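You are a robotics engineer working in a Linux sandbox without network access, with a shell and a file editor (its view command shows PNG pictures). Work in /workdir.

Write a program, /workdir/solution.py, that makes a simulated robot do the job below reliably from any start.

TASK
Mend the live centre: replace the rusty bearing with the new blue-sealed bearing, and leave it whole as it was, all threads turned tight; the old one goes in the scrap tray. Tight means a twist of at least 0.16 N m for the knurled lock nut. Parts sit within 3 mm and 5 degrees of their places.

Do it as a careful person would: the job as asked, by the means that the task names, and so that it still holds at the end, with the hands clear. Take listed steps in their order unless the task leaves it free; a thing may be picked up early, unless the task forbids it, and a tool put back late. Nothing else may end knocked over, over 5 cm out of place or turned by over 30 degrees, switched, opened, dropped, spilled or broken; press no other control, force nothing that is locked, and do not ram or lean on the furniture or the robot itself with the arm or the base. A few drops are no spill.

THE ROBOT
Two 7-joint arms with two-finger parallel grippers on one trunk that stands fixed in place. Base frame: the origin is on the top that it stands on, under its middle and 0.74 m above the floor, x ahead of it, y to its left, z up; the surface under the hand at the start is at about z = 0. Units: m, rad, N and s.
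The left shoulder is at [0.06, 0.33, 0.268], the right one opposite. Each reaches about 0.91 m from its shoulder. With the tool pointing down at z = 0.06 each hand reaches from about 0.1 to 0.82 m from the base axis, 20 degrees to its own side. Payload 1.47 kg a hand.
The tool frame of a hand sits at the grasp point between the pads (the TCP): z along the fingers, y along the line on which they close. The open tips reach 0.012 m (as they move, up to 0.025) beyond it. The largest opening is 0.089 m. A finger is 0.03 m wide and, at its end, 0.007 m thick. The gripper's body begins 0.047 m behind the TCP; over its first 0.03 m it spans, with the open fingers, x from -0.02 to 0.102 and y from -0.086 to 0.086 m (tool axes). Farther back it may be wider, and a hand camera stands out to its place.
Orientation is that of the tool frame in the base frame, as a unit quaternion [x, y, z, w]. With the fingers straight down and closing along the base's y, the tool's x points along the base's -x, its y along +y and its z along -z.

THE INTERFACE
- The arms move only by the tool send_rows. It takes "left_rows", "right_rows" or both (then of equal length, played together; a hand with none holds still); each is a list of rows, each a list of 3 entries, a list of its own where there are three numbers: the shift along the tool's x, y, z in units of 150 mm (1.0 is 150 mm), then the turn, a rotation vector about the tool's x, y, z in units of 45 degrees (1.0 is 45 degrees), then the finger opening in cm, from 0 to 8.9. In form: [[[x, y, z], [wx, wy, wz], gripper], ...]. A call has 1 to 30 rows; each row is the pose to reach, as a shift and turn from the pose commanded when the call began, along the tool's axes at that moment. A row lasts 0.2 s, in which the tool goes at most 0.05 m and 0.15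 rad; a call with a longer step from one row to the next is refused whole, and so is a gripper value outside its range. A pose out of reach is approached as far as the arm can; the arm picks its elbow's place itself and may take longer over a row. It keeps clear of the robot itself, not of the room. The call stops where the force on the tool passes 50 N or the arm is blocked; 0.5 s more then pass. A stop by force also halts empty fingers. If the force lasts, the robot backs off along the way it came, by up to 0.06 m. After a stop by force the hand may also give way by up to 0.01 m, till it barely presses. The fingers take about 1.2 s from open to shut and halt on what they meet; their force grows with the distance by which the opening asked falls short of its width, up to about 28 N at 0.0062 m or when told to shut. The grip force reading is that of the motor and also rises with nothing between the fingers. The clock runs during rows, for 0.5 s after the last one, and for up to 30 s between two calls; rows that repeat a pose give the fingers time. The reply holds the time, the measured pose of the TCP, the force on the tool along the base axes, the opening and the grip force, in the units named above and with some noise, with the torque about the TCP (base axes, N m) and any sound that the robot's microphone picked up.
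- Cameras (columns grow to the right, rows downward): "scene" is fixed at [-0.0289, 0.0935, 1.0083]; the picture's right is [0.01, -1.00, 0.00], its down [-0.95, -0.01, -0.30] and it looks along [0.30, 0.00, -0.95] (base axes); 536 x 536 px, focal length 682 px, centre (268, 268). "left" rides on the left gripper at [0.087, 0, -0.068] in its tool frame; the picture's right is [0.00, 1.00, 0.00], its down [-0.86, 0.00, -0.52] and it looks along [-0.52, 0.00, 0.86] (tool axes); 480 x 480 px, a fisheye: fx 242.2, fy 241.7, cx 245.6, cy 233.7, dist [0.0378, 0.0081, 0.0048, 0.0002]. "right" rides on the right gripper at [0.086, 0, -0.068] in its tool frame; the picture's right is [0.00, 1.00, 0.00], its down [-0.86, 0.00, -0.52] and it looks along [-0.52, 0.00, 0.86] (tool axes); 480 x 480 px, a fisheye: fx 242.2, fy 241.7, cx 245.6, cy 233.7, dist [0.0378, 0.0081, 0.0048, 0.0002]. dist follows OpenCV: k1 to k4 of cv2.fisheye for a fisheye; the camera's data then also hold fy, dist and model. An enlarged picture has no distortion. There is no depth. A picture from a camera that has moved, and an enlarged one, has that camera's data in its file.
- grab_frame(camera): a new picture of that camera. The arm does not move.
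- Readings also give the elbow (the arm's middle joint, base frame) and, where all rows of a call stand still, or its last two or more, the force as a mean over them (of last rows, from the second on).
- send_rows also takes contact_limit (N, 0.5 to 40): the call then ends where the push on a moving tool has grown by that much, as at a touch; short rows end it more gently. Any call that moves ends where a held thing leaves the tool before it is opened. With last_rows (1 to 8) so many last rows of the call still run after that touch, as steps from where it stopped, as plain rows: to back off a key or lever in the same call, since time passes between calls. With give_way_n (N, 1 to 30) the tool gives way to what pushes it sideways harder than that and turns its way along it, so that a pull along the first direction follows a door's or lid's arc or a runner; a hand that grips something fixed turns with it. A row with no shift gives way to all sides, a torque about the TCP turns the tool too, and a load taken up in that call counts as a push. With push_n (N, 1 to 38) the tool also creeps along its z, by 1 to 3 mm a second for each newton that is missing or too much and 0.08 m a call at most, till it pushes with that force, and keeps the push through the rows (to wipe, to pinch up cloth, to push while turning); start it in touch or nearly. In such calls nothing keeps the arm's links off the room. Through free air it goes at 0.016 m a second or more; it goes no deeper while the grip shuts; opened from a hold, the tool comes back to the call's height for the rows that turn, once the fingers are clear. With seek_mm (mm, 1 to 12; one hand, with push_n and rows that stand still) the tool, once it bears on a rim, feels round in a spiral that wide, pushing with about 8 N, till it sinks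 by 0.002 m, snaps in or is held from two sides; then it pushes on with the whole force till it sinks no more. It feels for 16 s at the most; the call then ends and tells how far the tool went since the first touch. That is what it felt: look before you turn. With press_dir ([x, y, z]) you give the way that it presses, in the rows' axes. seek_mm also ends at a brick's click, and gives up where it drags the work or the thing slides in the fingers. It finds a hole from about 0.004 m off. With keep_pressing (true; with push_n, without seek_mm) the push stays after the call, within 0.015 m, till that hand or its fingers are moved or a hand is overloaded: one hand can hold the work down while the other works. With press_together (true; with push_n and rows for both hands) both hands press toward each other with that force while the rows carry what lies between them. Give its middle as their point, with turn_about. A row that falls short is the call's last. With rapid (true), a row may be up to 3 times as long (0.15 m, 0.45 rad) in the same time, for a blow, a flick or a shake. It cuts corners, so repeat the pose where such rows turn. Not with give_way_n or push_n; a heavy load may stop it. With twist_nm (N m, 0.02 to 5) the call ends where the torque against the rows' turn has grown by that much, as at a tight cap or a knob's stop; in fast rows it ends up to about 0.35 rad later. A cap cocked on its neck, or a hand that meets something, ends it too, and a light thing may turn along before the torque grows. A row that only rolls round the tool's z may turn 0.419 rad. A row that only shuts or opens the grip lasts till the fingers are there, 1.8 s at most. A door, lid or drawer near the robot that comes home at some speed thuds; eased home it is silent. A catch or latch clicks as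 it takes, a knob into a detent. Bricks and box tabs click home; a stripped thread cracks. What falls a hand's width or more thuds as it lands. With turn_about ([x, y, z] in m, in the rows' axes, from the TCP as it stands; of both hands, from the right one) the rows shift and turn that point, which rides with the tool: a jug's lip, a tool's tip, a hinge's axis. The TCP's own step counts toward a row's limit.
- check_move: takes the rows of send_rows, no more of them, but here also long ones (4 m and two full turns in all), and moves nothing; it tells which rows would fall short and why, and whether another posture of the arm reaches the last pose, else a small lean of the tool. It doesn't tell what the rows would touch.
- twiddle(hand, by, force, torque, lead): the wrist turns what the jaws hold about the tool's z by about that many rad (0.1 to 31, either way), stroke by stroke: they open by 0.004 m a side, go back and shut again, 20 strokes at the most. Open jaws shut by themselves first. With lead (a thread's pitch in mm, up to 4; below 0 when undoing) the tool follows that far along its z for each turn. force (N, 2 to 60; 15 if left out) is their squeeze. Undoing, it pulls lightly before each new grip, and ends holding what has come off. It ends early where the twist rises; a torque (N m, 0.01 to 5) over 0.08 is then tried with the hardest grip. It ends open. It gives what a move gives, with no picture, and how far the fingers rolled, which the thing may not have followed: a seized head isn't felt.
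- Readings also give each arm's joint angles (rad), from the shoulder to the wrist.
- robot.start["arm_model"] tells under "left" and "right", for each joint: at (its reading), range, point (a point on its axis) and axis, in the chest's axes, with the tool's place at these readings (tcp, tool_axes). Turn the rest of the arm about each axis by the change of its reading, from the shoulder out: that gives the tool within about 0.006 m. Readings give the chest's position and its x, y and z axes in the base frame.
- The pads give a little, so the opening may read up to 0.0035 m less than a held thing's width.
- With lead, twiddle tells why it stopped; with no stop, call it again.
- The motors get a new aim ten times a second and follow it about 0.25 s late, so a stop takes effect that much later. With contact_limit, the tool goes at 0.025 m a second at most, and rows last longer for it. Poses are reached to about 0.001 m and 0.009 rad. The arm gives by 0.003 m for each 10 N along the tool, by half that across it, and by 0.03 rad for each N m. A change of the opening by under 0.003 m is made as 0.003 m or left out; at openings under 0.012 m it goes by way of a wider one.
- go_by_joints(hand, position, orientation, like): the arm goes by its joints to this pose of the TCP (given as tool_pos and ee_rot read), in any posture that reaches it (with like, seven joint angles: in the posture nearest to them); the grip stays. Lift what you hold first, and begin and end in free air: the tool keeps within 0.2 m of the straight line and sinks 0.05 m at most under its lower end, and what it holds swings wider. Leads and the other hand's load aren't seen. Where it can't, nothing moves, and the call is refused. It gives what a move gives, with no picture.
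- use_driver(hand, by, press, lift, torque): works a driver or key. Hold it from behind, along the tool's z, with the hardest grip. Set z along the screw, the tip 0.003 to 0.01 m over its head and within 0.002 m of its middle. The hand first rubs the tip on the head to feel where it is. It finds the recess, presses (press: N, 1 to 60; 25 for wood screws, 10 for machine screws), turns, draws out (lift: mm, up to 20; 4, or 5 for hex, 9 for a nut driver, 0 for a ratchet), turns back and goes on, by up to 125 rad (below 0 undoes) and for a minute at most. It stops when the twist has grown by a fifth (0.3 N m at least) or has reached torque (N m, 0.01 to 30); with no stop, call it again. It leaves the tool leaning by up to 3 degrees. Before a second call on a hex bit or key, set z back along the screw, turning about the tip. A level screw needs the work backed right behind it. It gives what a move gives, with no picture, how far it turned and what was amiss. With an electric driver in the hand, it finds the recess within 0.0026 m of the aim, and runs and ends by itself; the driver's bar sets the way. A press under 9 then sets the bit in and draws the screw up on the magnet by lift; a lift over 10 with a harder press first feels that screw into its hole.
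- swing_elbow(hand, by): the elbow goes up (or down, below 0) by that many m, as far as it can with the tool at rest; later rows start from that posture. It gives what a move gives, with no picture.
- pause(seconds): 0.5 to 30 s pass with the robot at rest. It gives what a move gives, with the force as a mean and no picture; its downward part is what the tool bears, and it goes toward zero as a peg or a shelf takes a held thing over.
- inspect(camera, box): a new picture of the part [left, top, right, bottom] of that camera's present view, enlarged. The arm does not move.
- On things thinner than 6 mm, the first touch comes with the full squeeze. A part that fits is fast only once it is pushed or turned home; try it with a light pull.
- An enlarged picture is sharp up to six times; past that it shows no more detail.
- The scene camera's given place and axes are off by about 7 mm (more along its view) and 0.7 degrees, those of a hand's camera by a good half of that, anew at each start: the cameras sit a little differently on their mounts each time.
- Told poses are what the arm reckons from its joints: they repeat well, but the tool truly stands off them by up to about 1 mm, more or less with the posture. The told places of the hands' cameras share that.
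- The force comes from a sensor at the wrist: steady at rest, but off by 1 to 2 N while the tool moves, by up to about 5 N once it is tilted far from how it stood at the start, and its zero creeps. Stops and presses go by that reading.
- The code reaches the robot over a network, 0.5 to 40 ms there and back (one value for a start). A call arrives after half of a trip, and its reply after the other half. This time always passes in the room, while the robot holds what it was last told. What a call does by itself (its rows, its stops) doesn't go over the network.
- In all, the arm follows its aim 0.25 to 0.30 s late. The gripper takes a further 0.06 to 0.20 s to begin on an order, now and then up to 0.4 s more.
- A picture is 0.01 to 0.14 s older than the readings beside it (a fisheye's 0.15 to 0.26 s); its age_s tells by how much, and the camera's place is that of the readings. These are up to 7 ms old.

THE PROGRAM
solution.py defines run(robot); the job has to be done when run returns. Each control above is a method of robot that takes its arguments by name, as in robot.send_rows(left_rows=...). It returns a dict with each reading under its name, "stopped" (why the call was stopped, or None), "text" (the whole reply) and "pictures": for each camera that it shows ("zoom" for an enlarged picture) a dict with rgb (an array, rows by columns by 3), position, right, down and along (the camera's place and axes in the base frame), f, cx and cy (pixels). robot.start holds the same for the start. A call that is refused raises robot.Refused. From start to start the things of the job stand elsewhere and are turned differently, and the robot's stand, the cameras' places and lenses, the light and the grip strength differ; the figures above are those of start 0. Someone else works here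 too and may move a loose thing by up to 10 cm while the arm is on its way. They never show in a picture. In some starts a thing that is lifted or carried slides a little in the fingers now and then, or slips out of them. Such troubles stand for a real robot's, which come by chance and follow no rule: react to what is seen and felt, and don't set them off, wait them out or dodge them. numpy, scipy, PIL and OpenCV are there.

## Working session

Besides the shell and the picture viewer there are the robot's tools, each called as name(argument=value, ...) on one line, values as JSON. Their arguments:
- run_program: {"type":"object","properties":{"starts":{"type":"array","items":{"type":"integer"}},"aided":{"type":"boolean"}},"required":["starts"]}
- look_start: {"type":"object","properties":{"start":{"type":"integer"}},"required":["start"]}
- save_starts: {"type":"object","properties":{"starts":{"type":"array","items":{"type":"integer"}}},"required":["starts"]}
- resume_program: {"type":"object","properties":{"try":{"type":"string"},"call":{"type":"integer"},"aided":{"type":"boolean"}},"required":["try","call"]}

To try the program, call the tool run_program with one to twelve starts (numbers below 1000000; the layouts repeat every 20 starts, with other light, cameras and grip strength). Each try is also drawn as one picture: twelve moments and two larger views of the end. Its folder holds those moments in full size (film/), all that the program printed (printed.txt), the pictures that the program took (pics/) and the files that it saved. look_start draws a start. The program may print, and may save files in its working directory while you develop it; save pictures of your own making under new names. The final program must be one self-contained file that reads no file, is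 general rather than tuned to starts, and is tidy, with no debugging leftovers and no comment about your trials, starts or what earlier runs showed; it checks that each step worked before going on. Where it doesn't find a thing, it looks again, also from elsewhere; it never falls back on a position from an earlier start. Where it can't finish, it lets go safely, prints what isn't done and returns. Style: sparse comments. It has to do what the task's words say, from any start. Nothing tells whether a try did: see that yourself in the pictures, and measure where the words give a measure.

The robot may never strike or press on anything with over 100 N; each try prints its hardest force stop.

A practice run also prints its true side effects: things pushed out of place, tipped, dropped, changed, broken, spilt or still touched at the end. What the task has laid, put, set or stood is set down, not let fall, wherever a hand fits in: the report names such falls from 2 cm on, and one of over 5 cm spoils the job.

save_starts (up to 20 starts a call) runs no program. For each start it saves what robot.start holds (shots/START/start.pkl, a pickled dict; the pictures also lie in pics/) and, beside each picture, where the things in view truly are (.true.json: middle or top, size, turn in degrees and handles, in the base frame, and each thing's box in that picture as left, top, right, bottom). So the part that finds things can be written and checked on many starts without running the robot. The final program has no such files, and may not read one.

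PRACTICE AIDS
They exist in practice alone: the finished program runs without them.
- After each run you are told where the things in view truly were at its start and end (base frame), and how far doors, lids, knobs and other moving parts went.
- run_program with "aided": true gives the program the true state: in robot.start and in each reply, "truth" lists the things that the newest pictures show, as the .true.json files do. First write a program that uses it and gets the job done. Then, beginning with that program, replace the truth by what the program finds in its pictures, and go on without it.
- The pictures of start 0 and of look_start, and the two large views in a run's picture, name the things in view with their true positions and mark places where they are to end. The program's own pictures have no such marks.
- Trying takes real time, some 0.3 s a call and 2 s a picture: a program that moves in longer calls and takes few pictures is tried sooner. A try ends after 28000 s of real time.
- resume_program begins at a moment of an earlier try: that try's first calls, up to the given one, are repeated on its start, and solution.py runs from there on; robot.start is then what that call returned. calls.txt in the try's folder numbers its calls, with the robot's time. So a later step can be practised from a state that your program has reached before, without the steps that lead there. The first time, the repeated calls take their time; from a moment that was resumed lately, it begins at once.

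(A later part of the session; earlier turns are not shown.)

View /workdir/dev/o.png

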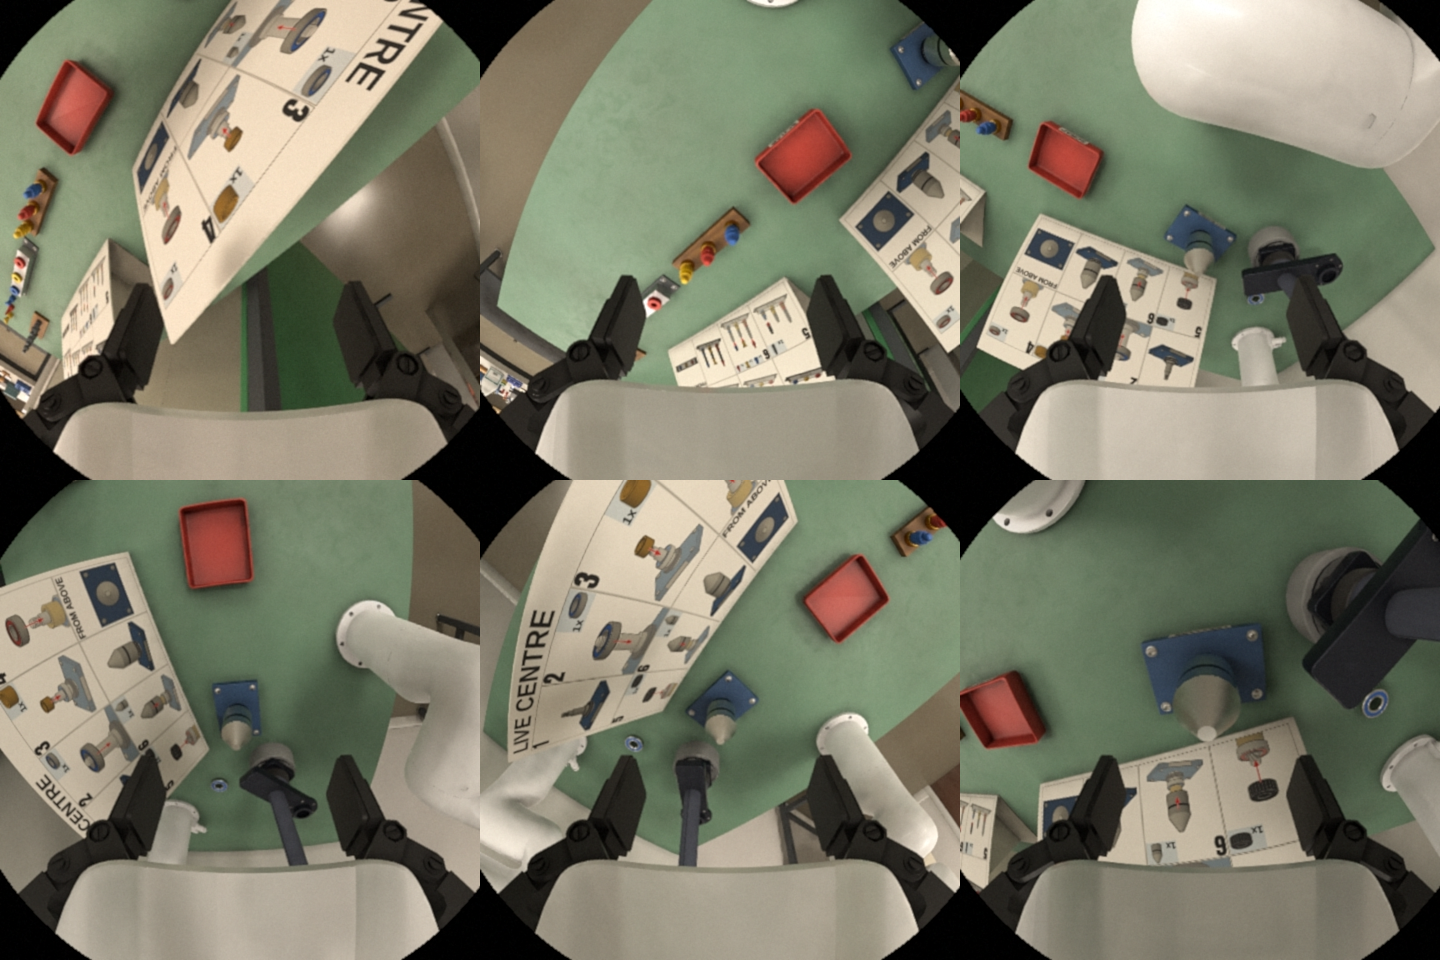

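run_program(starts=[161,164,165,167,168,172,214,178,166,171])

```text
start 161: the program ran to its end; ended at 629 s after 357 calls; force stops 0; side effects: none; picture: runs/034_start161/film.png
truly, at the start (base frame, m): blue-sealed bearing middle [0.122, 0.196, 0.006], turned -32.0 degrees; cone head middle [0.26, 0.16, 0.076], turned -90.0 degrees; centre scrap top [0.26, -0.14, 0.004], turned -90.0 degrees; leaflet middle [0.501, 0.111, 0.133], turned -85.0 degrees; scrap tray middle [0.26, -0.14, 0.014], turned -90.0 degrees
truly, at the end (base frame, m): blue-sealed bearing middle [0.26, 0.16, 0.042], turned 35.0 degrees; cone head middle [0.26, 0.159, 0.076], turned -135.0 degrees; rusty bearing middle [0.26, -0.139, 0.01], turned -90.0 degrees; centre scrap top [0.26, -0.14, 0.004], turned -90.0 degrees; leaflet middle [0.501, 0.111, 0.133], turned -85.0 degrees; scrap tray middle [0.26, -0.14, 0.014], turned -90.0 degrees
The lock nut has taken 0.37 N m.
The live centre is mended.

start 164: the program ran to its end; ended at 479 s after 461 calls; force stops 0; side effects: none; picture: runs/034_start164/film.png
truly, at the start (base frame, m): blue-sealed bearing middle [0.187, 0.207, 0.006], turned 82.0 degrees; cone head middle [0.26, 0.16, 0.076], turned -90.0 degrees; centre scrap top [0.26, -0.14, 0.004], turned -90.0 degrees; leaflet middle [0.547, 0.143, 0.133], turned -83.0 degrees; scrap tray middle [0.26, -0.14, 0.014], turned -90.0 degrees
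truly, at the end (base frame, m): blue-sealed bearing middle [0.187, 0.207, 0.006], turned 82.0 degrees; brass spacer middle [0.26, 0.16, 0.057], turned -90.0 degrees; red-sealed bearing middle [0.244, -0.177, 0.01], turned 11.0 degrees; cone head middle [0.112, 0.099, 0.044], turned -112.0 degrees; knurled lock nut middle [0.277, 0.031, 0.007], turned -24.0 degrees; rusty bearing middle [0.26, 0.16, 0.042], turned -90.0 degrees; centre scrap top [0.259, -0.149, 0.004], turned -88.0 degrees; scrap tray middle [0.259, -0.149, 0.014], turned -88.0 degrees; blue valve middle [0.27, -0.31, 0.038], turned -90.0 degrees; red valve middle [0.27, -0.37, 0.038], turned -90.0 degrees; valve block middle [0.27, -0.37, 0.008], turned -90.0 degrees; yellow valve middle [0.27, -0.43, 0.038], turned -90.0 degrees; leaflet middle [0.547, 0.143, 0.133], turned -83.0 degrees
Trying again: the red bearing has slipped out.
Giving up: the red bearing is not to be found. Not done: take off the red bearing; take off the spacer; put the rusty bearing in the scrap tray; fit t

start 165: the program ran to its end; ended at 594 s after 346 calls; force stops 0; side effects: none; picture: runs/034_start165/film.png
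truly, at the start (base frame, m): blue-sealed bearing middle [0.102, 0.205, 0.006], turned 125.0 degrees; cone head middle [0.21, 0.01, 0.076], turned -90.0 degrees; centre scrap top [0.21, -0.29, 0.004], turned -90.0 degrees; leaflet middle [0.508, 0.06, 0.133], turned -85.0 degrees; scrap tray middle [0.21, -0.29, 0.014], turned -90.0 degrees; blue valve middle [0.22, -0.46, 0.038], turned -90.0 degrees
truly, at the end (base frame, m): blue-sealed bearing middle [0.21, 0.01, 0.042], turned -146.0 degrees; cone head middle [0.21, 0.009, 0.076], turned -90.0 degrees; rusty bearing middle [0.207, -0.288, 0.01], turned -180.0 degrees; centre scrap top [0.21, -0.289, 0.004], turned -90.0 degrees; leaflet middle [0.508, 0.06, 0.133], turned -85.0 degrees; scrap tray middle [0.21, -0.289, 0.014], turned -90.0 degrees
The lock nut has taken 0.43 N m.
The live centre is mended.

start 167: the program ran to its end; ended at 585 s after 338 calls; force stops 0; side effects: none; picture: runs/034_start167/film.png
truly, at the start (base frame, m): blue-sealed bearing middle [0.038, 0.796, 0.006], turned -71.0 degrees; cone head middle [0.21, 0.51, 0.076], turned -90.0 degrees; centre scrap top [0.21, 0.21, 0.004], turned -90.0 degrees; blue valve middle [0.22, 0.04, 0.038], turned -90.0 degrees; red valve middle [0.22, -0.02, 0.038], turned -90.0 degrees; leaflet middle [0.489, -0.18, 0.133], turned -90.0 degrees; yellow valve middle [0.22, -0.08, 0.038], turned -90.0 degrees; valve block middle [0.22, -0.02, 0.008], turned -90.0 degrees; scrap tray middle [0.21, 0.21, 0.014], turned -90.0 degrees
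truly, at the end (base frame, m): blue-sealed bearing middle [0.21, 0.51, 0.042], turned -139.0 degrees; brass spacer middle [0.21, 0.51, 0.057], turned -158.0 degrees; red-sealed bearing middle [0.21, 0.51, 0.072], turned -158.0 degrees; cone head middle [0.211, 0.51, 0.076], turned -113.0 degrees; knurled lock nut middle [0.21, 0.51, 0.084], turned 72.0 degrees; rusty bearing middle [0.212, 0.21, 0.01], turned 112.0 degrees; centre scrap top [0.21, 0.209, 0.004], turned -90.0 degrees; leaflet middle [0.444, 0.559, 0.133], turned -98.0 degrees; scrap tray middle [0.21, 0.209, 0.014], turned -90.0 degrees
The lock nut has taken 0.38 N m.
The live centre is mended.

start 168: the program ran to its end; ended at 893 s after 491 calls; force stops 0; side effects: none; picture: runs/034_start168/film.png
truly, at the start (base frame, m): blue-sealed bearing middle [0.163, 0.048, 0.006], turned -150.0 degrees; cone head middle [0.21, -0.09, 0.076], turned -90.0 degrees; centre scrap top [0.21, -0.39, 0.004], turned -90.0 degrees; leaflet middle [0.475, -0.079, 0.133], turned -106.0 degrees; blue valve middle [0.22, -0.56, 0.038], turned -90.0 degrees; red valve middle [0.22, -0.62, 0.038], turned -90.0 degrees; scrap tray middle [0.21, -0.39, 0.014], turned -90.0 degrees; valve block middle [0.22, -0.62, 0.008], turned -90.0 degrees; yellow valve middle [0.22, -0.68, 0.038], turned -90.0 degrees
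truly, at the end (base frame, m): blue-sealed bearing middle [0.21, -0.09, 0.042], turned -172.0 degrees; cone head middle [0.21, -0.09, 0.076], turned -171.0 degrees; rusty bearing middle [0.211, -0.391, 0.01], turned 158.0 degrees; centre scrap top [0.21, -0.39, 0.004], turned -90.0 degrees; leaflet middle [0.475, -0.079, 0.133], turned -106.0 degrees; scrap tray middle [0.21, -0.39, 0.014], turned -90.0 degrees
The lock nut has taken 0.35 N m.
Trying again: the cone head has slipped out.
Trying again: the cone head has slipped out.
Trying again: the cone head has slipped out.
The live centre is mended.

start 172: the program ran to its end; ended at 634 s after 385 calls; force stops 0; side effects: none; picture: runs/034_start172/film.png
truly, at the start (base frame, m): blue-sealed bearing middle [0.186, 0.07, 0.006], turned 159.0 degrees; cone head middle [0.21, -0.09, 0.076], turned -90.0 degrees; centre scrap top [0.21, -0.39, 0.004], turned -90.0 degrees; leaflet middle [0.474, -0.064, 0.133], turned -106.0 degrees; blue valve middle [0.22, -0.56, 0.038], turned -90.0 degrees; red valve middle [0.22, -0.62, 0.038], turned -90.0 degrees; yellow valve middle [0.22, -0.68, 0.038], turned -90.0 degrees; valve block middle [0.22, -0.62, 0.008], turned -90.0 degrees; leaflet middle [0.489, -0.78, 0.133], turned -90.0 degrees; scrap tray middle [0.21, -0.39, 0.014], turned -90.0 degrees
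truly, at the end (base frame, m): blue-sealed bearing middle [0.21, -0.09, 0.042], turned 135.0 degrees; cone head middle [0.211, -0.089, 0.076], turned -157.0 degrees; rusty bearing middle [0.212, -0.392, 0.01], turned 90.0 degrees; centre scrap top [0.21, -0.39, 0.004], turned -90.0 degrees; leaflet middle [0.474, -0.064, 0.133], turned -106.0 degrees; scrap tray middle [0.21, -0.39, 0.014], turned -90.0 degrees
Trying again: the red bearing has slipped out.
The lock nut has taken 0.37 N m.
The live centre is mended.

start 214: the program ran to its end; ended at 813 s after 796 calls; force stops 0; side effects: none; picture: runs/034_start214/film.png
truly, at the start (base frame, m): blue-sealed bearing middle [0.044, 0.141, 0.006], turned 24.0 degrees; cone head middle [0.141, -0.057, 0.076], turned -45.0 degrees; centre scrap top [0.354, -0.269, 0.004], turned -45.0 degrees; leaflet middle [0.355, 0.022, 0.133], turned -35.0 degrees; scrap tray middle [0.354, -0.269, 0.014], turned -45.0 degrees; blue valve middle [0.481, -0.382, 0.038], turned -45.0 degrees
truly, at the end (base frame, m): blue-sealed bearing middle [-0.144, 0.003, 0.006], turned 169.0 degrees; brass spacer middle [0.049, -0.095, 0.009], turned -11.0 degrees; red-sealed bearing middle [0.404, -0.397, 0.006], turned 166.0 degrees; cone head middle [0.283, -0.398, 0.044], turned 136.0 degrees; knurled lock nut middle [0.269, -0.154, 0.007], turned 177.0 degrees; rusty bearing middle [0.354, -0.269, 0.01], turned 158.0 degrees; centre scrap top [0.354, -0.269, 0.004], turned -45.0 degrees; leaflet middle [0.355, 0.022, 0.133], turned -35.0 degrees
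Trying again: the cone head was not felt to land.
Trying again: the cone head has slipped out.
Trying again: the blue bearing has slipped out.
Trying again: the hand cannot get there.
Trying again: the hand cannot get there.
Trying again: the hand cannot get there.
Trying again: the hand cannot get there.
Trying again: the hand cannot get there.
Trying again: the hand cannot get there.
Trying again: the hand cannot get there.
Trying again: the hand cannot get there.
Trying again: the hand cannot get there.
Trying again: the hand cannot get there.
Trying again: the hand cannot get there.
Giving up: the blue bearing could not be handled. Not done: fit the blue bearing; fit the spacer; fit the red bearing; fit the lock nut; fit the cone

start 178: the program ran to its end; ended at 593 s after 356 calls; force stops 0; side effects: none; picture: runs/034_start178/film.png
truly, at the start (base frame, m): blue-sealed bearing middle [0.23, 0.402, 0.006], turned 118.0 degrees; cone head middle [0.26, 0.16, 0.076], turned -90.0 degrees; centre scrap top [0.26, -0.14, 0.004], turned -90.0 degrees; leaflet middle [0.516, 0.045, 0.133], turned -89.0 degrees; scrap tray middle [0.26, -0.14, 0.014], turned -90.0 degrees
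truly, at the end (base frame, m): blue-sealed bearing middle [0.26, 0.16, 0.042], turned -173.0 degrees; brass spacer middle [0.26, 0.16, 0.057], turned -158.0 degrees; red-sealed bearing middle [0.26, 0.16, 0.072], turned -91.0 degrees; cone head middle [0.26, 0.16, 0.076], turned 157.0 degrees; knurled lock nut middle [0.26, 0.16, 0.084], turned -36.0 degrees; rusty bearing middle [0.259, -0.14, 0.01], turned 180.0 degrees; centre scrap top [0.26, -0.14, 0.004], turned -90.0 degrees; leaflet middle [0.516, 0.045, 0.133], turned -89.0 degrees; scrap tray middle [0.26, -0.14, 0.014], turned -90.0 degrees; leaflet middle [0.539, -0.53, 0.133], turned -90.0 degrees
The lock nut has taken 0.38 N m.
The live centre is mended.

start 166: the program ran to its end; ended at 564 s after 322 calls; force stops 0; side effects: none; picture: runs/034_start166/film.png
truly, at the start (base frame, m): blue-sealed bearing middle [0.3, 0.215, 0.006], turned 130.0 degrees; cone head middle [0.21, 0.01, 0.076], turned -90.0 degrees; centre scrap top [0.21, -0.29, 0.004], turned -90.0 degrees; leaflet middle [0.532, 0.034, 0.133], turned -97.0 degrees; scrap tray middle [0.21, -0.29, 0.014], turned -90.0 degrees
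truly, at the end (base frame, m): blue-sealed bearing middle [0.21, 0.01, 0.042], turned 108.0 degrees; brass spacer middle [0.21, 0.01, 0.057], turned -113.0 degrees; red-sealed bearing middle [0.21, 0.01, 0.072], turned -90.0 degrees; cone head middle [0.21, 0.009, 0.076], turned -113.0 degrees; knurled lock nut middle [0.21, 0.01, 0.084], turned 22.0 degrees; rusty bearing middle [0.209, -0.288, 0.01], turned -1.0 degrees; centre scrap top [0.21, -0.285, 0.004], turned -90.0 degrees; leaflet middle [0.532, 0.034, 0.133], turned -97.0 degrees; scrap tray middle [0.21, -0.285, 0.014], turned -90.0 degrees
The lock nut has taken 0.38 N m.
The live centre is mended.

start 171: the program ran to its end; ended at 637 s after 390 calls; force stops 0; side effects: none; picture: runs/034_start171/film.png
truly, at the start (base frame, m): blue-sealed bearing middle [0.302, 0.372, 0.006], turned 137.0 degrees; cone head middle [0.26, 0.16, 0.076], turned -90.0 degrees; centre scrap top [0.26, -0.14, 0.004], turned -90.0 degrees; leaflet middle [0.513, 0.044, 0.133], turned -80.0 degrees; scrap tray middle [0.26, -0.14, 0.014], turned -90.0 degrees
truly, at the end (base frame, m): blue-sealed bearing middle [0.26, 0.16, 0.042], turned 95.0 degrees; brass spacer middle [0.26, 0.16, 0.057], turned -118.0 degrees; red-sealed bearing middle [0.26, 0.16, 0.072], turned -113.0 degrees; cone head middle [0.261, 0.16, 0.076], turned -135.0 degrees; knurled lock nut middle [0.26, 0.16, 0.084], turned -23.0 degrees; rusty bearing middle [0.262, -0.141, 0.01], turned -68.0 degrees; centre scrap top [0.26, -0.14, 0.004], turned -90.0 degrees; leaflet middle [0.513, 0.044, 0.133], turned -80.0 degrees; scrap tray middle [0.26, -0.14, 0.014], turned -90.0 degrees
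Trying again: the blue bearing has slipped out.
The lock nut has taken 0.34 N m.
The live centre is mended.
```

```bash
cd /workdir; grep -n "slipped" -B14 runs/034_start164/log.txt | cut -c1-220 | head -40; grep -n "search\|examine" runs/034_start164/log.txt | cut -c1-330 | head -30; cat dev/t20.py dev/t14.py
```

```text
99-      #96 176.7 send12 p=[0.2772, 0.0309, 0.0277] yaw=-180 tilt=0.3 F=[0.2, 0.1, 0.2] Tz=-0.010 w=0.0297 {'contact_limit': 4} stopped in row 11 (right hand): the force on the tool change
100-      #97 178.0 send2 p=[0.2772, 0.0309, 0.0277] yaw=-180 tilt=0.3 F=[0.0, -0.2, 0.1] Tz=-0.020 w=0.0440  
101-      #98 180.2 send8 p=[0.2768, 0.0305, 0.1402] yaw=-180 tilt=0.2 F=[0.0, -0.1, -0.1] Tz=-0.010 w=0.0440  
102->> put_by red bearing t=180 #98
103->> pull_off red bearing t=180 #98
104-      #99 181.1 send1 p=[0.2771, 0.0305, 0.139] yaw=-180 tilt=0.2 F=[0.1, -0.1, 0.0] Tz=-0.020 w=0.0507  
105-      #100 182.5 go_b p=[0.2596, 0.1598, 0.1377] yaw=180 tilt=0.3 F=[-0.1, -0.2, 0.1] Tz=-0.020 w=0.0507  
106-   hover right [0.26   0.1596 0.1379] strain 0.00 q [ 1.164  0.293  0.021  1.936 -0.005  0.913 -1.955]
107-      #102 186.3 send16 p=[0.2602, 0.1599, 0.0922] yaw=180 tilt=0.2 F=[0.1, 0.1, 0.2] Tz=-0.010 w=0.0507 {'contact_limit': 5} 
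108-      #103 187.8 send2 p=[0.2602, 0.1599, 0.0922] yaw=180 tilt=0.2 F=[0.0, 0.2, 0.5] Tz=-0.010 w=0.0347  
109-      #104 190.4 send10 p=[0.2603, 0.1598, 0.1382] yaw=180 tilt=0.2 F=[0.1, 0.0, -0.4] Tz=-0.020 w=0.0347  
110->> park red bearing t=190 #104
111-      #105 193.3 go_b p=[0.1992, 0.0138, 0.1382] yaw=-136 tilt=0.1 F=[0.1, -0.3, 0.2] Tz=-0.010 w=0.0000  stopped (right hand): the held thing left the tool; the comm
112-      SOUND heard: thud
113:Trying again: the red bearing has slipped out.
130:   search red bearing 6 views 0.55 0.7s [('0.55', ([ 0.2448, -0.1782,  0.0095]), ([0., 0., 1.])), ('0.24', ([ 0.2101, -0.2195,  0.0175]), ([0.38, 0.92, 0.  ])), ('0.22', ([ 0.3024, -0.2222,  0.0175]), ([-0.71,  0.71,  0.  ])), ('0.22', ([ 0.2008, -0.1302,  0.0182]), ([0.84, 0.35, 0.41]))]
131:   search red bearing 6 views 0.18 0.4s [('0.22', ([ 0.1968, -0.1122,  0.0175]), ([0.38, 0.92, 0.  ])), ('0.21', ([ 0.218 , -0.0802,  0.0199]), ([0.92, 0.38, 0.  ])), ('0.21', ([ 0.2548, -0.0842,  0.0215]), ([-0.38,  0.92,  0.  ]))]
140:   search red bearing 6 views 0.02 0.3s [('0.29', ([ 0.242 , -0.1794,  0.0095]), ([0., 0., 1.]))]
141:   examine red bearing False [ 0.2448 -0.1782  0.0095]  
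150:   search red bearing 5 views 0.55 0.7s [('0.32', ([ 0.254 , -0.1704,  0.0215]), ([0.92, 0.38, 0.  ])), ('0.24', ([ 0.292 , -0.0844,  0.0215]), ([0.71, 0.71, 0.  ])), ('0.23', ([ 0.282 , -0.2184,  0.0155]), ([-0.  , -0.64,  0.76])), ('0.22', ([ 0.214 , -0.0924,  0.0195]), ([-0.38,  0.92,  0.  ]))]
151:   search red bearing 5 views 0.18 0.1s []
160:   search red bearing 6 views 0.02 0.2s [('0.29', ([ 0.2426, -0.1784,  0.0095]), ([0., 0., 1.]))]
161:   examine red bearing False [ 0.254  -0.1704  0.0215]  
169:   search red bearing 5 views 0.55 0.7s [('0.26', ([ 0.2452, -0.1632,  0.0195]), ([-0.25, -0.6 ,  0.76])), ('0.25', ([ 0.2152, -0.0872,  0.0195]), ([-0.38,  0.92,  0.  ])), ('0.23', ([ 0.239 , -0.2232,  0.0175]), ([0., 1., 0.])), ('0.23', ([ 0.3041, -0.218 ,  0.0175]), ([-0.38,  0.92,  0.  ]))]
170:   search red bearing 5 views 0.18 0.1s [('0.22', ([ 0.1992, -0.1152,  0.0175]), ([0., 1., 0.])), ('0.20', ([ 0.2022, -0.0852,  0.0175]), ([0., 1., 0.]))]
177:   search red bearing 4 views 0.55 0.8s [('0.26', ([ 0.2388, -0.1672,  0.0215]), ([0.92, 0.38, 0.  ])), ('0.23', ([ 0.3108, -0.2098,  0.0175]), ([0., 1., 0.])), ('0.23', ([ 0.2008, -0.0912,  0.0175]), ([-0.92,  0.38,  0.  ])), ('0.23', ([ 0.3028, -0.1072,  0.0215]), ([1., 0., 0.]))]
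178:   search red bearing 4 views 0.18 0.1s [('0.22', ([ 0.3168, -0.1152,  0.0175]), ([0., 1., 0.])), ('0.21', ([ 0.3168, -0.0852,  0.0175]), ([0.38, 0.92, 0.  ]))]
184:   search red bearing 5 views 0.02 0.3s [('0.29', ([ 0.2424, -0.1785,  0.0095]), ([0., 0., 1.]))]
185:   examine red bearing False [ 0.2388 -0.1672  0.0215]  
191:   search red bearing 5 views 0.02 0.3s [('0.20', ([ 0.2017, -0.0844,  0.0175]), ([0.71, 0.71, 0.  ]))]
192:   examine red bearing False [ 0.2152 -0.0872  0.0195]  
201:   search red bearing 6 views 0.02 0.3s [('0.22', ([ 0.2832, -0.0699,  0.0175]), ([1., 0., 0.]))]
202:   examine red bearing False [ 0.292  -0.0844  0.0215]  
207:   search red bearing 4 views 0.02 0.2s [('0.21', ([ 0.2252, -0.2291,  0.0175]), ([1., 0., 0.])), ('0.21', ([ 0.1989, -0.2047,  0.0175]), ([0., 1., 0.]))]
208:   examine red bearing False [ 0.2101 -0.2195  0.0175]  
216:   search red bearing 5 views 0.02 0.4s [('0.21', ([ 0.3194, -0.2007,  0.0055]), ([0., 0., 1.]))]
217:   examine red bearing False [ 0.3108 -0.2098  0.0175]  
223:   search red bearing 5 views 0.02 0.3s [('0.20', ([ 0.197 , -0.0994,  0.0055]), ([0., 0., 1.]))]
224:   examine red bearing False [ 0.2008 -0.0912  0.0175]  
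233:   search red bearing 6 views 0.02 0.4s [('0.22', ([ 0.3181, -0.1116,  0.0175]), ([0., 1., 0.])), ('0.20', ([ 0.3176, -0.0948,  0.0175]), ([0., 1., 0.]))]
234:   examine red bearing False [ 0.3028 -0.1072  0.0215]  
243:   search red bearing 6 views 0.02 0.3s [('0.21', ([ 0.2421, -0.2294,  0.0175]), ([1., 0., 0.])), ('0.20', ([ 0.2215, -0.2297,  0.0175]), ([1., 0., 0.]))]
244:   examine red bearing False [ 0.239  -0.2232  0.0175]  
253:   search red bearing 6 views 0.02 0.3s [('0.21', ([ 0.2797, -0.2279,  0.0175]), ([1., 0., 0.]))]
254:   examine red bearing False [ 0.282  -0.2184  0.0155]  
import sys
A=sys.argv[:]
exec(open('/workdir/dev/t14.py').read().split("if __name__")[0])
d,views,thing,others=load('/workdir/runs/%s/search_%s.pkl'%(A[1],A[2]))
c=np.array(eval(A[3])); R=float(A[4]) if len(A)>4 else 0.05
finds=search(views,thing,others,c,0.012,0.002,d['args'][3],True); print([(round(s,2),b+thing.height/2*f[:,2],f[:,2]) for s,b,f in finds])
row=[]
for v in views:
    u=v.project(c); h=int(max(12,v.picture['f']*R/np.linalg.norm(c-v.eye)))
    im=cv2.copyMakeBorder(v.picture['rgb'][...,::-1],400,400,400,400,0); x,y=int(u[0])+400-h,int(u[1])+400-h
    if x<0 or y<0 or x+2*h>im.shape[1] or y+2*h>im.shape[0]: continue
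    im=cv2.resize(im[y:y+2*h,x:x+2*h],(400,400),interpolation=cv2.INTER_CUBIC); k=200/h
    if finds:
        s,b,fr=finds[0]; B,F=thing.facing(b[None],fr[None],v.eye); txt=[]
        for (cc,p),col in zip(thing.toppled if thing.toppled and fr[2,2]<-0.25 else thing.probes,[(0,255,255),(255,0,255),(0,255,0),(255,255,255)]):
            P=B[0]+p@F[0].T; txt.append('%.2f'%v.shows(cc,P).mean())
            for w in v.project(P): cv2.circle(im,tuple(((w+400-[x,y])*k).astype(int).tolist()),2,col,-1)
        P=thing.outskirts(B,F,v)[0]; txt.append('%.2f'%v.shows(thing.ground,P).mean())
        for w in v.project(P): cv2.circle(im,tuple(((w+400-[x,y])*k).astype(int).tolist()),2,(0,0,255),-1)
        cv2.putText(im,' '.join(txt),(3,14),0,0.5,(255,255,255),1)
    row.append(im)
row+=[np.zeros((400,400,3),np.uint8)]*(-len(row)%3)
cv2.imwrite('/workdir/dev/o.png',np.vstack([np.hstack(row[i:i+3]) for i in range(0,len(row),3)]))
import pickle, glob, sys, time, re, numpy as np
exec(open('/workdir/dev/p1.py').read()+open('/workdir/dev/p2.py').read())
np.set_printoptions(precision=3, suppress=True, linewidth=200)
def load(f):
    d=pickle.load(open(f,'rb'))
    things=make_things()
    for t,(b,fr) in zip(things,d['things']): t.base,t.frame=b,fr
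    views=[View(p,tool,d['mount'],bench) for p,tool,bench in d['views']]
    thing=things[d['thing']]
    others=[o for o in things if o.base is not None and o is not thing]
    return d,views,thing,others
def sheet(files,out,S=400):
    rows=[]
    for f in files:
        d,views,thing,others=load(f)
        finds=search(views,thing,others,*d['args'])
        if 'P' in sys.argv[1]: finds=[polish(views,4,thing,d['args'][0]-thing.height/2*UP,np.eye(3))]
        if 'U' in sys.argv[1]: finds=[(0,d['args'][0]-thing.height/2*UP,np.eye(3))]
        print(f,thing.name,[('%.2f'%s,b+thing.height/2*fr[:,2],fr[:,2]) for s,b,fr in finds])
        row=[]
        for v in views[:4]:
            im=v.picture['rgb'][...,::-1].copy()
            k=S/im.shape[0]; im=cv2.resize(im,(S,S))
            if finds:
                s,b,fr=finds[0]
                B,F=thing.facing(b[None],fr[None],v.eye)
                txt=[]
                for (c,p),col in zip(thing.toppled if thing.toppled and fr[2,2]<-0.25 else thing.probes,[(0,255,255),(255,0,255),(0,255,0),(255,255,255)]):
                    P=B[0]+p@F[0].T
                    txt.append('%.2f'%v.shows(c,P).mean())
                    for u in v.project(P): cv2.circle(im,tuple((u*k).astype(int).tolist()),1,col,-1)
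                P=thing.outskirts(B,F,v)[0]; txt.append('%.2f'%v.shows(thing.ground,P).mean())
                for u in v.project(P): cv2.circle(im,tuple((u*k).astype(int).tolist()),1,(0,0,255),-1)
                cv2.putText(im,' '.join(txt),(3,14),0,0.45,(255,255,255),1)
            row.append(im)
        row+= [np.zeros((S,S,3),np.uint8)]*(4-len(row))
        rows.append(np.hstack(row))
    cv2.imwrite(out,np.vstack(rows))
if __name__=='__main__':
    sheet(['/workdir/runs/%s/search_%s.pkl'%(sys.argv[1].strip('PU'),k) for k in sys.argv[2:]],'/workdir/dev/o.png')
```

```bash
cd /workdir; grep -n "Trying" -B16 runs/034_start214/log.txt | cut -c1-220 | head -90
```

```text
21->> pull_off cone head t=24 #16
22-      #17 27.0 send1 p=[0.1411, -0.0527, 0.1704] yaw=-144 tilt=0.3 F=[-0.2, -0.2, 0.2] Tz=0.000 w=0.0680  
23-      #18 28.0 go_b p=[0.141, -0.0523, 0.2003] yaw=-144 tilt=0.1 F=[0.2, -0.3, -0.1] Tz=0.000 w=0.0680  
24-      #19 29.0 go_b p=[0.1418, -0.0564, 0.2003] yaw=-158 tilt=0.1 F=[-0.2, 0.0, -0.1] Tz=0.010 w=0.0680  
25-      #20 29.9 go_b p=[0.1417, -0.0565, 0.162] yaw=-157 tilt=0.3 F=[-0.4, -0.2, 0.3] Tz=0.000 w=0.0680  
26-   hover right [ 0.1415 -0.0564  0.162 ] strain 5.48 q [ 1.276 -0.572  0.003  2.756  0.003  0.962 -2.258]
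27-      #22 35.8 send27 p=[0.1417, -0.056, 0.082] yaw=-157 tilt=0.1 F=[-0.1, -0.2, 0.4] Tz=0.000 w=0.0680 {'contact_limit': 5} 
28-      #23 37.4 send2 p=[0.1418, -0.0567, 0.0816] yaw=-157 tilt=0.3 F=[-0.2, -0.3, 0.7] Tz=0.000 w=0.0520  
29-      #24 41.3 send17 p=[0.1416, -0.0567, 0.1624] yaw=-157 tilt=0.3 F=[-0.1, -0.4, -5.9] Tz=0.000 w=0.0520  
30->> park cone head t=41 #24
31-      #25 43.9 go_b p=[0.1416, -0.0567, 0.3298] yaw=-157 tilt=0.3 F=[-0.5, -0.4, -6.0] Tz=0.000 w=0.0520  
32-      #26 46.8 go_b p=[0.3062, -0.454, 0.3305] yaw=45 tilt=0.1 F=[-0.3, -0.1, -5.6] Tz=0.000 w=0.0520  
33-      #27 48.1 go_b p=[0.3057, -0.4534, 0.1616] yaw=45 tilt=0.1 F=[-0.5, -0.5, -5.8] Tz=0.000 w=0.0520  
34-   hover right [ 0.3061 -0.4537  0.162 ] strain 0.00 q [-0.438 -0.621 -0.026  2.789 -0.021  0.976 -1.232]
35-      #29 49.4 send3 p=[0.3055, -0.4533, 0.0748] yaw=45 tilt=0.1 F=[-0.2, -0.3, -5.7] Tz=0.000 w=0.0520  
36-      #30 50.3 send12 p=[0.3067, -0.454, 0.0754] yaw=45 tilt=0.2 F=[1.6, -2.0, 0.6] Tz=-0.010 w=0.0536 {'contact_limit': 4} stopped in row 2 (right hand): the force on the tool changed
37:Trying again: the cone head was not felt to land.
38->> recover cone head t=50 #30
39-      #31 52.1 send6 p=[0.3061, -0.4535, 0.1614] yaw=45 tilt=0.1 F=[0.0, -0.3, 0.3] Tz=-0.010 w=0.0000  
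40:Trying again: the cone head has slipped out.
--
276-      #263 477.9 go_b p=[-0.0691, -0.0933, 0.4202] yaw=-45 tilt=0.3 F=[-0.1, -0.5, -0.3] Tz=0.020 w=0.0600  
277-      #264 479.6 go_b p=[-0.0686, -0.0935, 0.137] yaw=-45 tilt=0.1 F=[0.1, -0.5, 0.0] Tz=0.020 w=0.0600  
278-   hover right [-0.069  -0.0931  0.1373] strain 0.42 q [ 1.991 -0.597  0.084  2.848  0.059  0.892  2.805]
279-   score blue bearing ['1.00', '0.23']
280-   score blue bearing ['1.00', '0.21']
281-   share 0.50
282-   confirm blue bearing True 
283-      #268 481.1 send1 p=[-0.0688, -0.0932, 0.1375] yaw=-45 tilt=0.0 F=[0.0, -0.4, 0.1] Tz=0.020 w=0.0600  
284-   hover right [-0.0686 -0.0937  0.1373] strain 0.41 q [ 1.991 -0.599  0.082  2.848  0.059  0.89   2.805]
285-      #270 482.1 send2 p=[-0.0688, -0.0942, 0.0788] yaw=-45 tilt=0.1 F=[0.0, -1.0, -0.4] Tz=0.020 w=0.0600  
286-      #271 486.2 send18 p=[-0.0687, -0.0937, 0.0251] yaw=-45 tilt=0.0 F=[0.4, -0.6, -0.3] Tz=0.010 w=0.0600 {'contact_limit': 5} 
287-      #272 487.8 send2 p=[-0.0687, -0.0937, 0.0252] yaw=-45 tilt=0.1 F=[0.3, -0.6, -0.2] Tz=0.020 w=0.0420  
288-      #273 489.9 send8 p=[-0.0685, -0.0938, 0.1369] yaw=-45 tilt=0.1 F=[0.1, -0.7, -1.2] Tz=0.020 w=0.0420  
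289-      #274 491.2 go_b p=[-0.0688, -0.0934, 0.2505] yaw=-45 tilt=0.1 F=[-0.1, -0.7, -0.9] Tz=0.010 w=0.0420  
290-      #275 493.5 go_b p=[-0.0295, -0.0867, 0.2463] yaw=-3 tilt=0.2 F=[0.2, -0.7, -0.1] Tz=0.020 w=0.0156  stopped (right hand): the held thing left the tool; the comm
291-      SOUND heard: thud
292:Trying again: the blue bearing has slipped out.
--
434-      #404 636.7 send2 p=[-0.1444, 0.0041, 0.2041] yaw=132 tilt=2.4 F=[0.1, -1.0, -1.0] Tz=0.020 w=0.0416  
435-      REFUSED go_by_joints it found no way there; nothing moved
436-      #405 637.5 send1 p=[-0.1444, 0.0041, 0.2041] yaw=132 tilt=2.4 F=[0.0, -1.0, -1.0] Tz=0.020 w=0.0416  
437-      #406 638.2 send2 p=[-0.1444, 0.0041, 0.2041] yaw=132 tilt=2.4 F=[0.0, -1.0, -1.0] Tz=0.020 w=0.0416  
438-      REFUSED go_by_joints it found no way there; nothing moved
439-      #407 639.0 send1 p=[-0.1444, 0.0041, 0.2041] yaw=132 tilt=2.4 F=[0.0, -0.9, -1.1] Tz=0.020 w=0.0416  
440-      #408 639.8 send2 p=[-0.1444, 0.0041, 0.2041] yaw=132 tilt=2.4 F=[0.1, -1.0, -1.0] Tz=0.010 w=0.0416  
441-      REFUSED go_by_joints it found no way there; nothing moved
442-      #409 640.6 send1 p=[-0.1444, 0.0041, 0.2041] yaw=132 tilt=2.4 F=[0.1, -1.0, -1.0] Tz=0.020 w=0.0416  
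443-      #410 641.3 send2 p=[-0.1444, 0.0041, 0.2041] yaw=132 tilt=2.4 F=[0.0, -0.9, -1.0] Tz=0.020 w=0.0416  
444-      REFUSED go_by_joints it found no way there; nothing moved
445-      #411 642.1 send1 p=[-0.1444, 0.0041, 0.2041] yaw=132 tilt=2.4 F=[0.1, -0.9, -1.0] Tz=0.020 w=0.0416  
446-      #412 642.9 send2 p=[-0.1444, 0.0041, 0.2041] yaw=132 tilt=2.4 F=[0.1, -0.9, -1.0] Tz=0.020 w=0.0416  
447-      REFUSED go_by_joints it found no way there; nothing moved
448-      #413 643.7 send1 p=[-0.1444, 0.0041, 0.2041] yaw=132 tilt=2.4 F=[0.1, -0.9, -1.0] Tz=0.020 w=0.0416  
449-      #414 644.4 send2 p=[-0.1444, 0.0041, 0.2041] yaw=132 tilt=2.4 F=[0.1, -0.9, -1.0] Tz=0.020 w=0.0416  
450:Trying again: the hand cannot get there.
--
471-      REFUSED go_by_joints it found no way there; nothing moved
472-      #423 652.8 send5 p=[-0.1444, 0.0041, 0.2041] yaw=132 tilt=2.4 F=[0.2, -0.8, -0.9] Tz=0.020 w=0.0416  
473-      REFUSED go_by_joints it found no way there; nothing moved
474-      #424 653.5 send5 p=[-0.1444, 0.0041, 0.2041] yaw=132 tilt=2.4 F=[0.2, -0.8, -1.0] Tz=0.020 w=0.0416  
475-      REFUSED go_by_joints it found no way there; nothing moved
476-      #425 654.3 send3 p=[-0.1444, 0.0041, 0.2041] yaw=132 tilt=2.4 F=[0.3, -0.8, -0.9] Tz=0.020 w=0.0416  
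477-      REFUSED go_by_joints it found no way there; nothing moved
478-      #426 655.1 send3 p=[-0.1444, 0.0041, 0.2041] yaw=132 tilt=2.4 F=[0.2, -0.8, -0.9] Tz=0.020 w=0.0416  
479-      REFUSED go_by_joints it found no way there; nothing moved
480-      #427 655.9 send2 p=[-0.1444, 0.0041, 0.2041] yaw=132 tilt=2.4 F=[0.2, -0.9, -0.9] Tz=0.020 w=0.0416  
481-      REFUSED go_by_joints it found no way there; nothing moved
482-      #428 656.6 send2 p=[-0.1444, 0.0041, 0.2041] yaw=132 tilt=2.4 F=[0.1, -0.8, -1.0] Tz=0.020 w=0.0416  
483-      REFUSED go_by_joints it found no way there; nothing moved
484-      #429 657.4 send4 p=[-0.1444, 0.0041, 0.2041] yaw=132 tilt=2.4 F=[0.2, -0.8, -0.9] Tz=0.010 w=0.0416  
485-      REFUSED go_by_joints it found no way there; nothing moved
486-      #430 658.2 send4 p=[-0.1444, 0.0041, 0.2041] yaw=132 tilt=2.4 F=[0.2, -0.9, -0.9] Tz=0.020 w=0.0416  
487:Trying again: the hand cannot get there.
--
508-      REFUSED go_by_joints it found no way there; nothing moved
509-      #439 666.4 send5 p=[-0.1444, 0.0041, 0.2041] yaw=132 tilt=2.4 F=[0.1, -0.8, -1.0] Tz=0.020 w=0.0416  
510-      REFUSED go_by_joints it found no way there; nothing moved
511-      #440 667.1 send5 p=[-0.1444, 0.0041, 0.2041] yaw=132 tilt=2.4 F=[0.1, -0.9, -1.0] Tz=0.020 w=0.0416  
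512-      REFUSED go_by_joints it found no way there; nothing moved
513-      #441 667.9 send3 p=[-0.1444, 0.0041, 0.2041] yaw=132 tilt=2.4 F=[0.2, -0.9, -1.1] Tz=0.020 w=0.0416  
514-      REFUSED go_by_joints it found no way there; nothing moved
515-      #442 668.7 send3 p=[-0.1444, 0.0041, 0.2041] yaw=132 tilt=2.4 F=[0.2, -0.8, -1.0] Tz=0.020 w=0.0416  
516-      REFUSED go_by_joints it found no way there; nothing moved
517-      #443 669.5 send2 p=[-0.1444, 0.0041, 0.2041] yaw=132 tilt=2.4 F=[0.2, -0.9, -1.0] Tz=0.020 w=0.0416  
518-      REFUSED go_by_joints it found no way there; nothing moved
519-      #444 670.2 send2 p=[-0.1444, 0.0041, 0.2041] yaw=132 tilt=2.4 F=[0.2, -0.9, -1.1] Tz=0.020 w=0.0416  
520-      REFUSED go_by_joints it found no way there; nothing moved
521-      #445 671.0 send4 p=[-0.1444, 0.0041, 0.2041] yaw=132 tilt=2.4 F=[0.1, -1.0, -1.1] Tz=0.020 w=0.0416  
522-      REFUSED go_by_joints it found no way there; nothing moved
```

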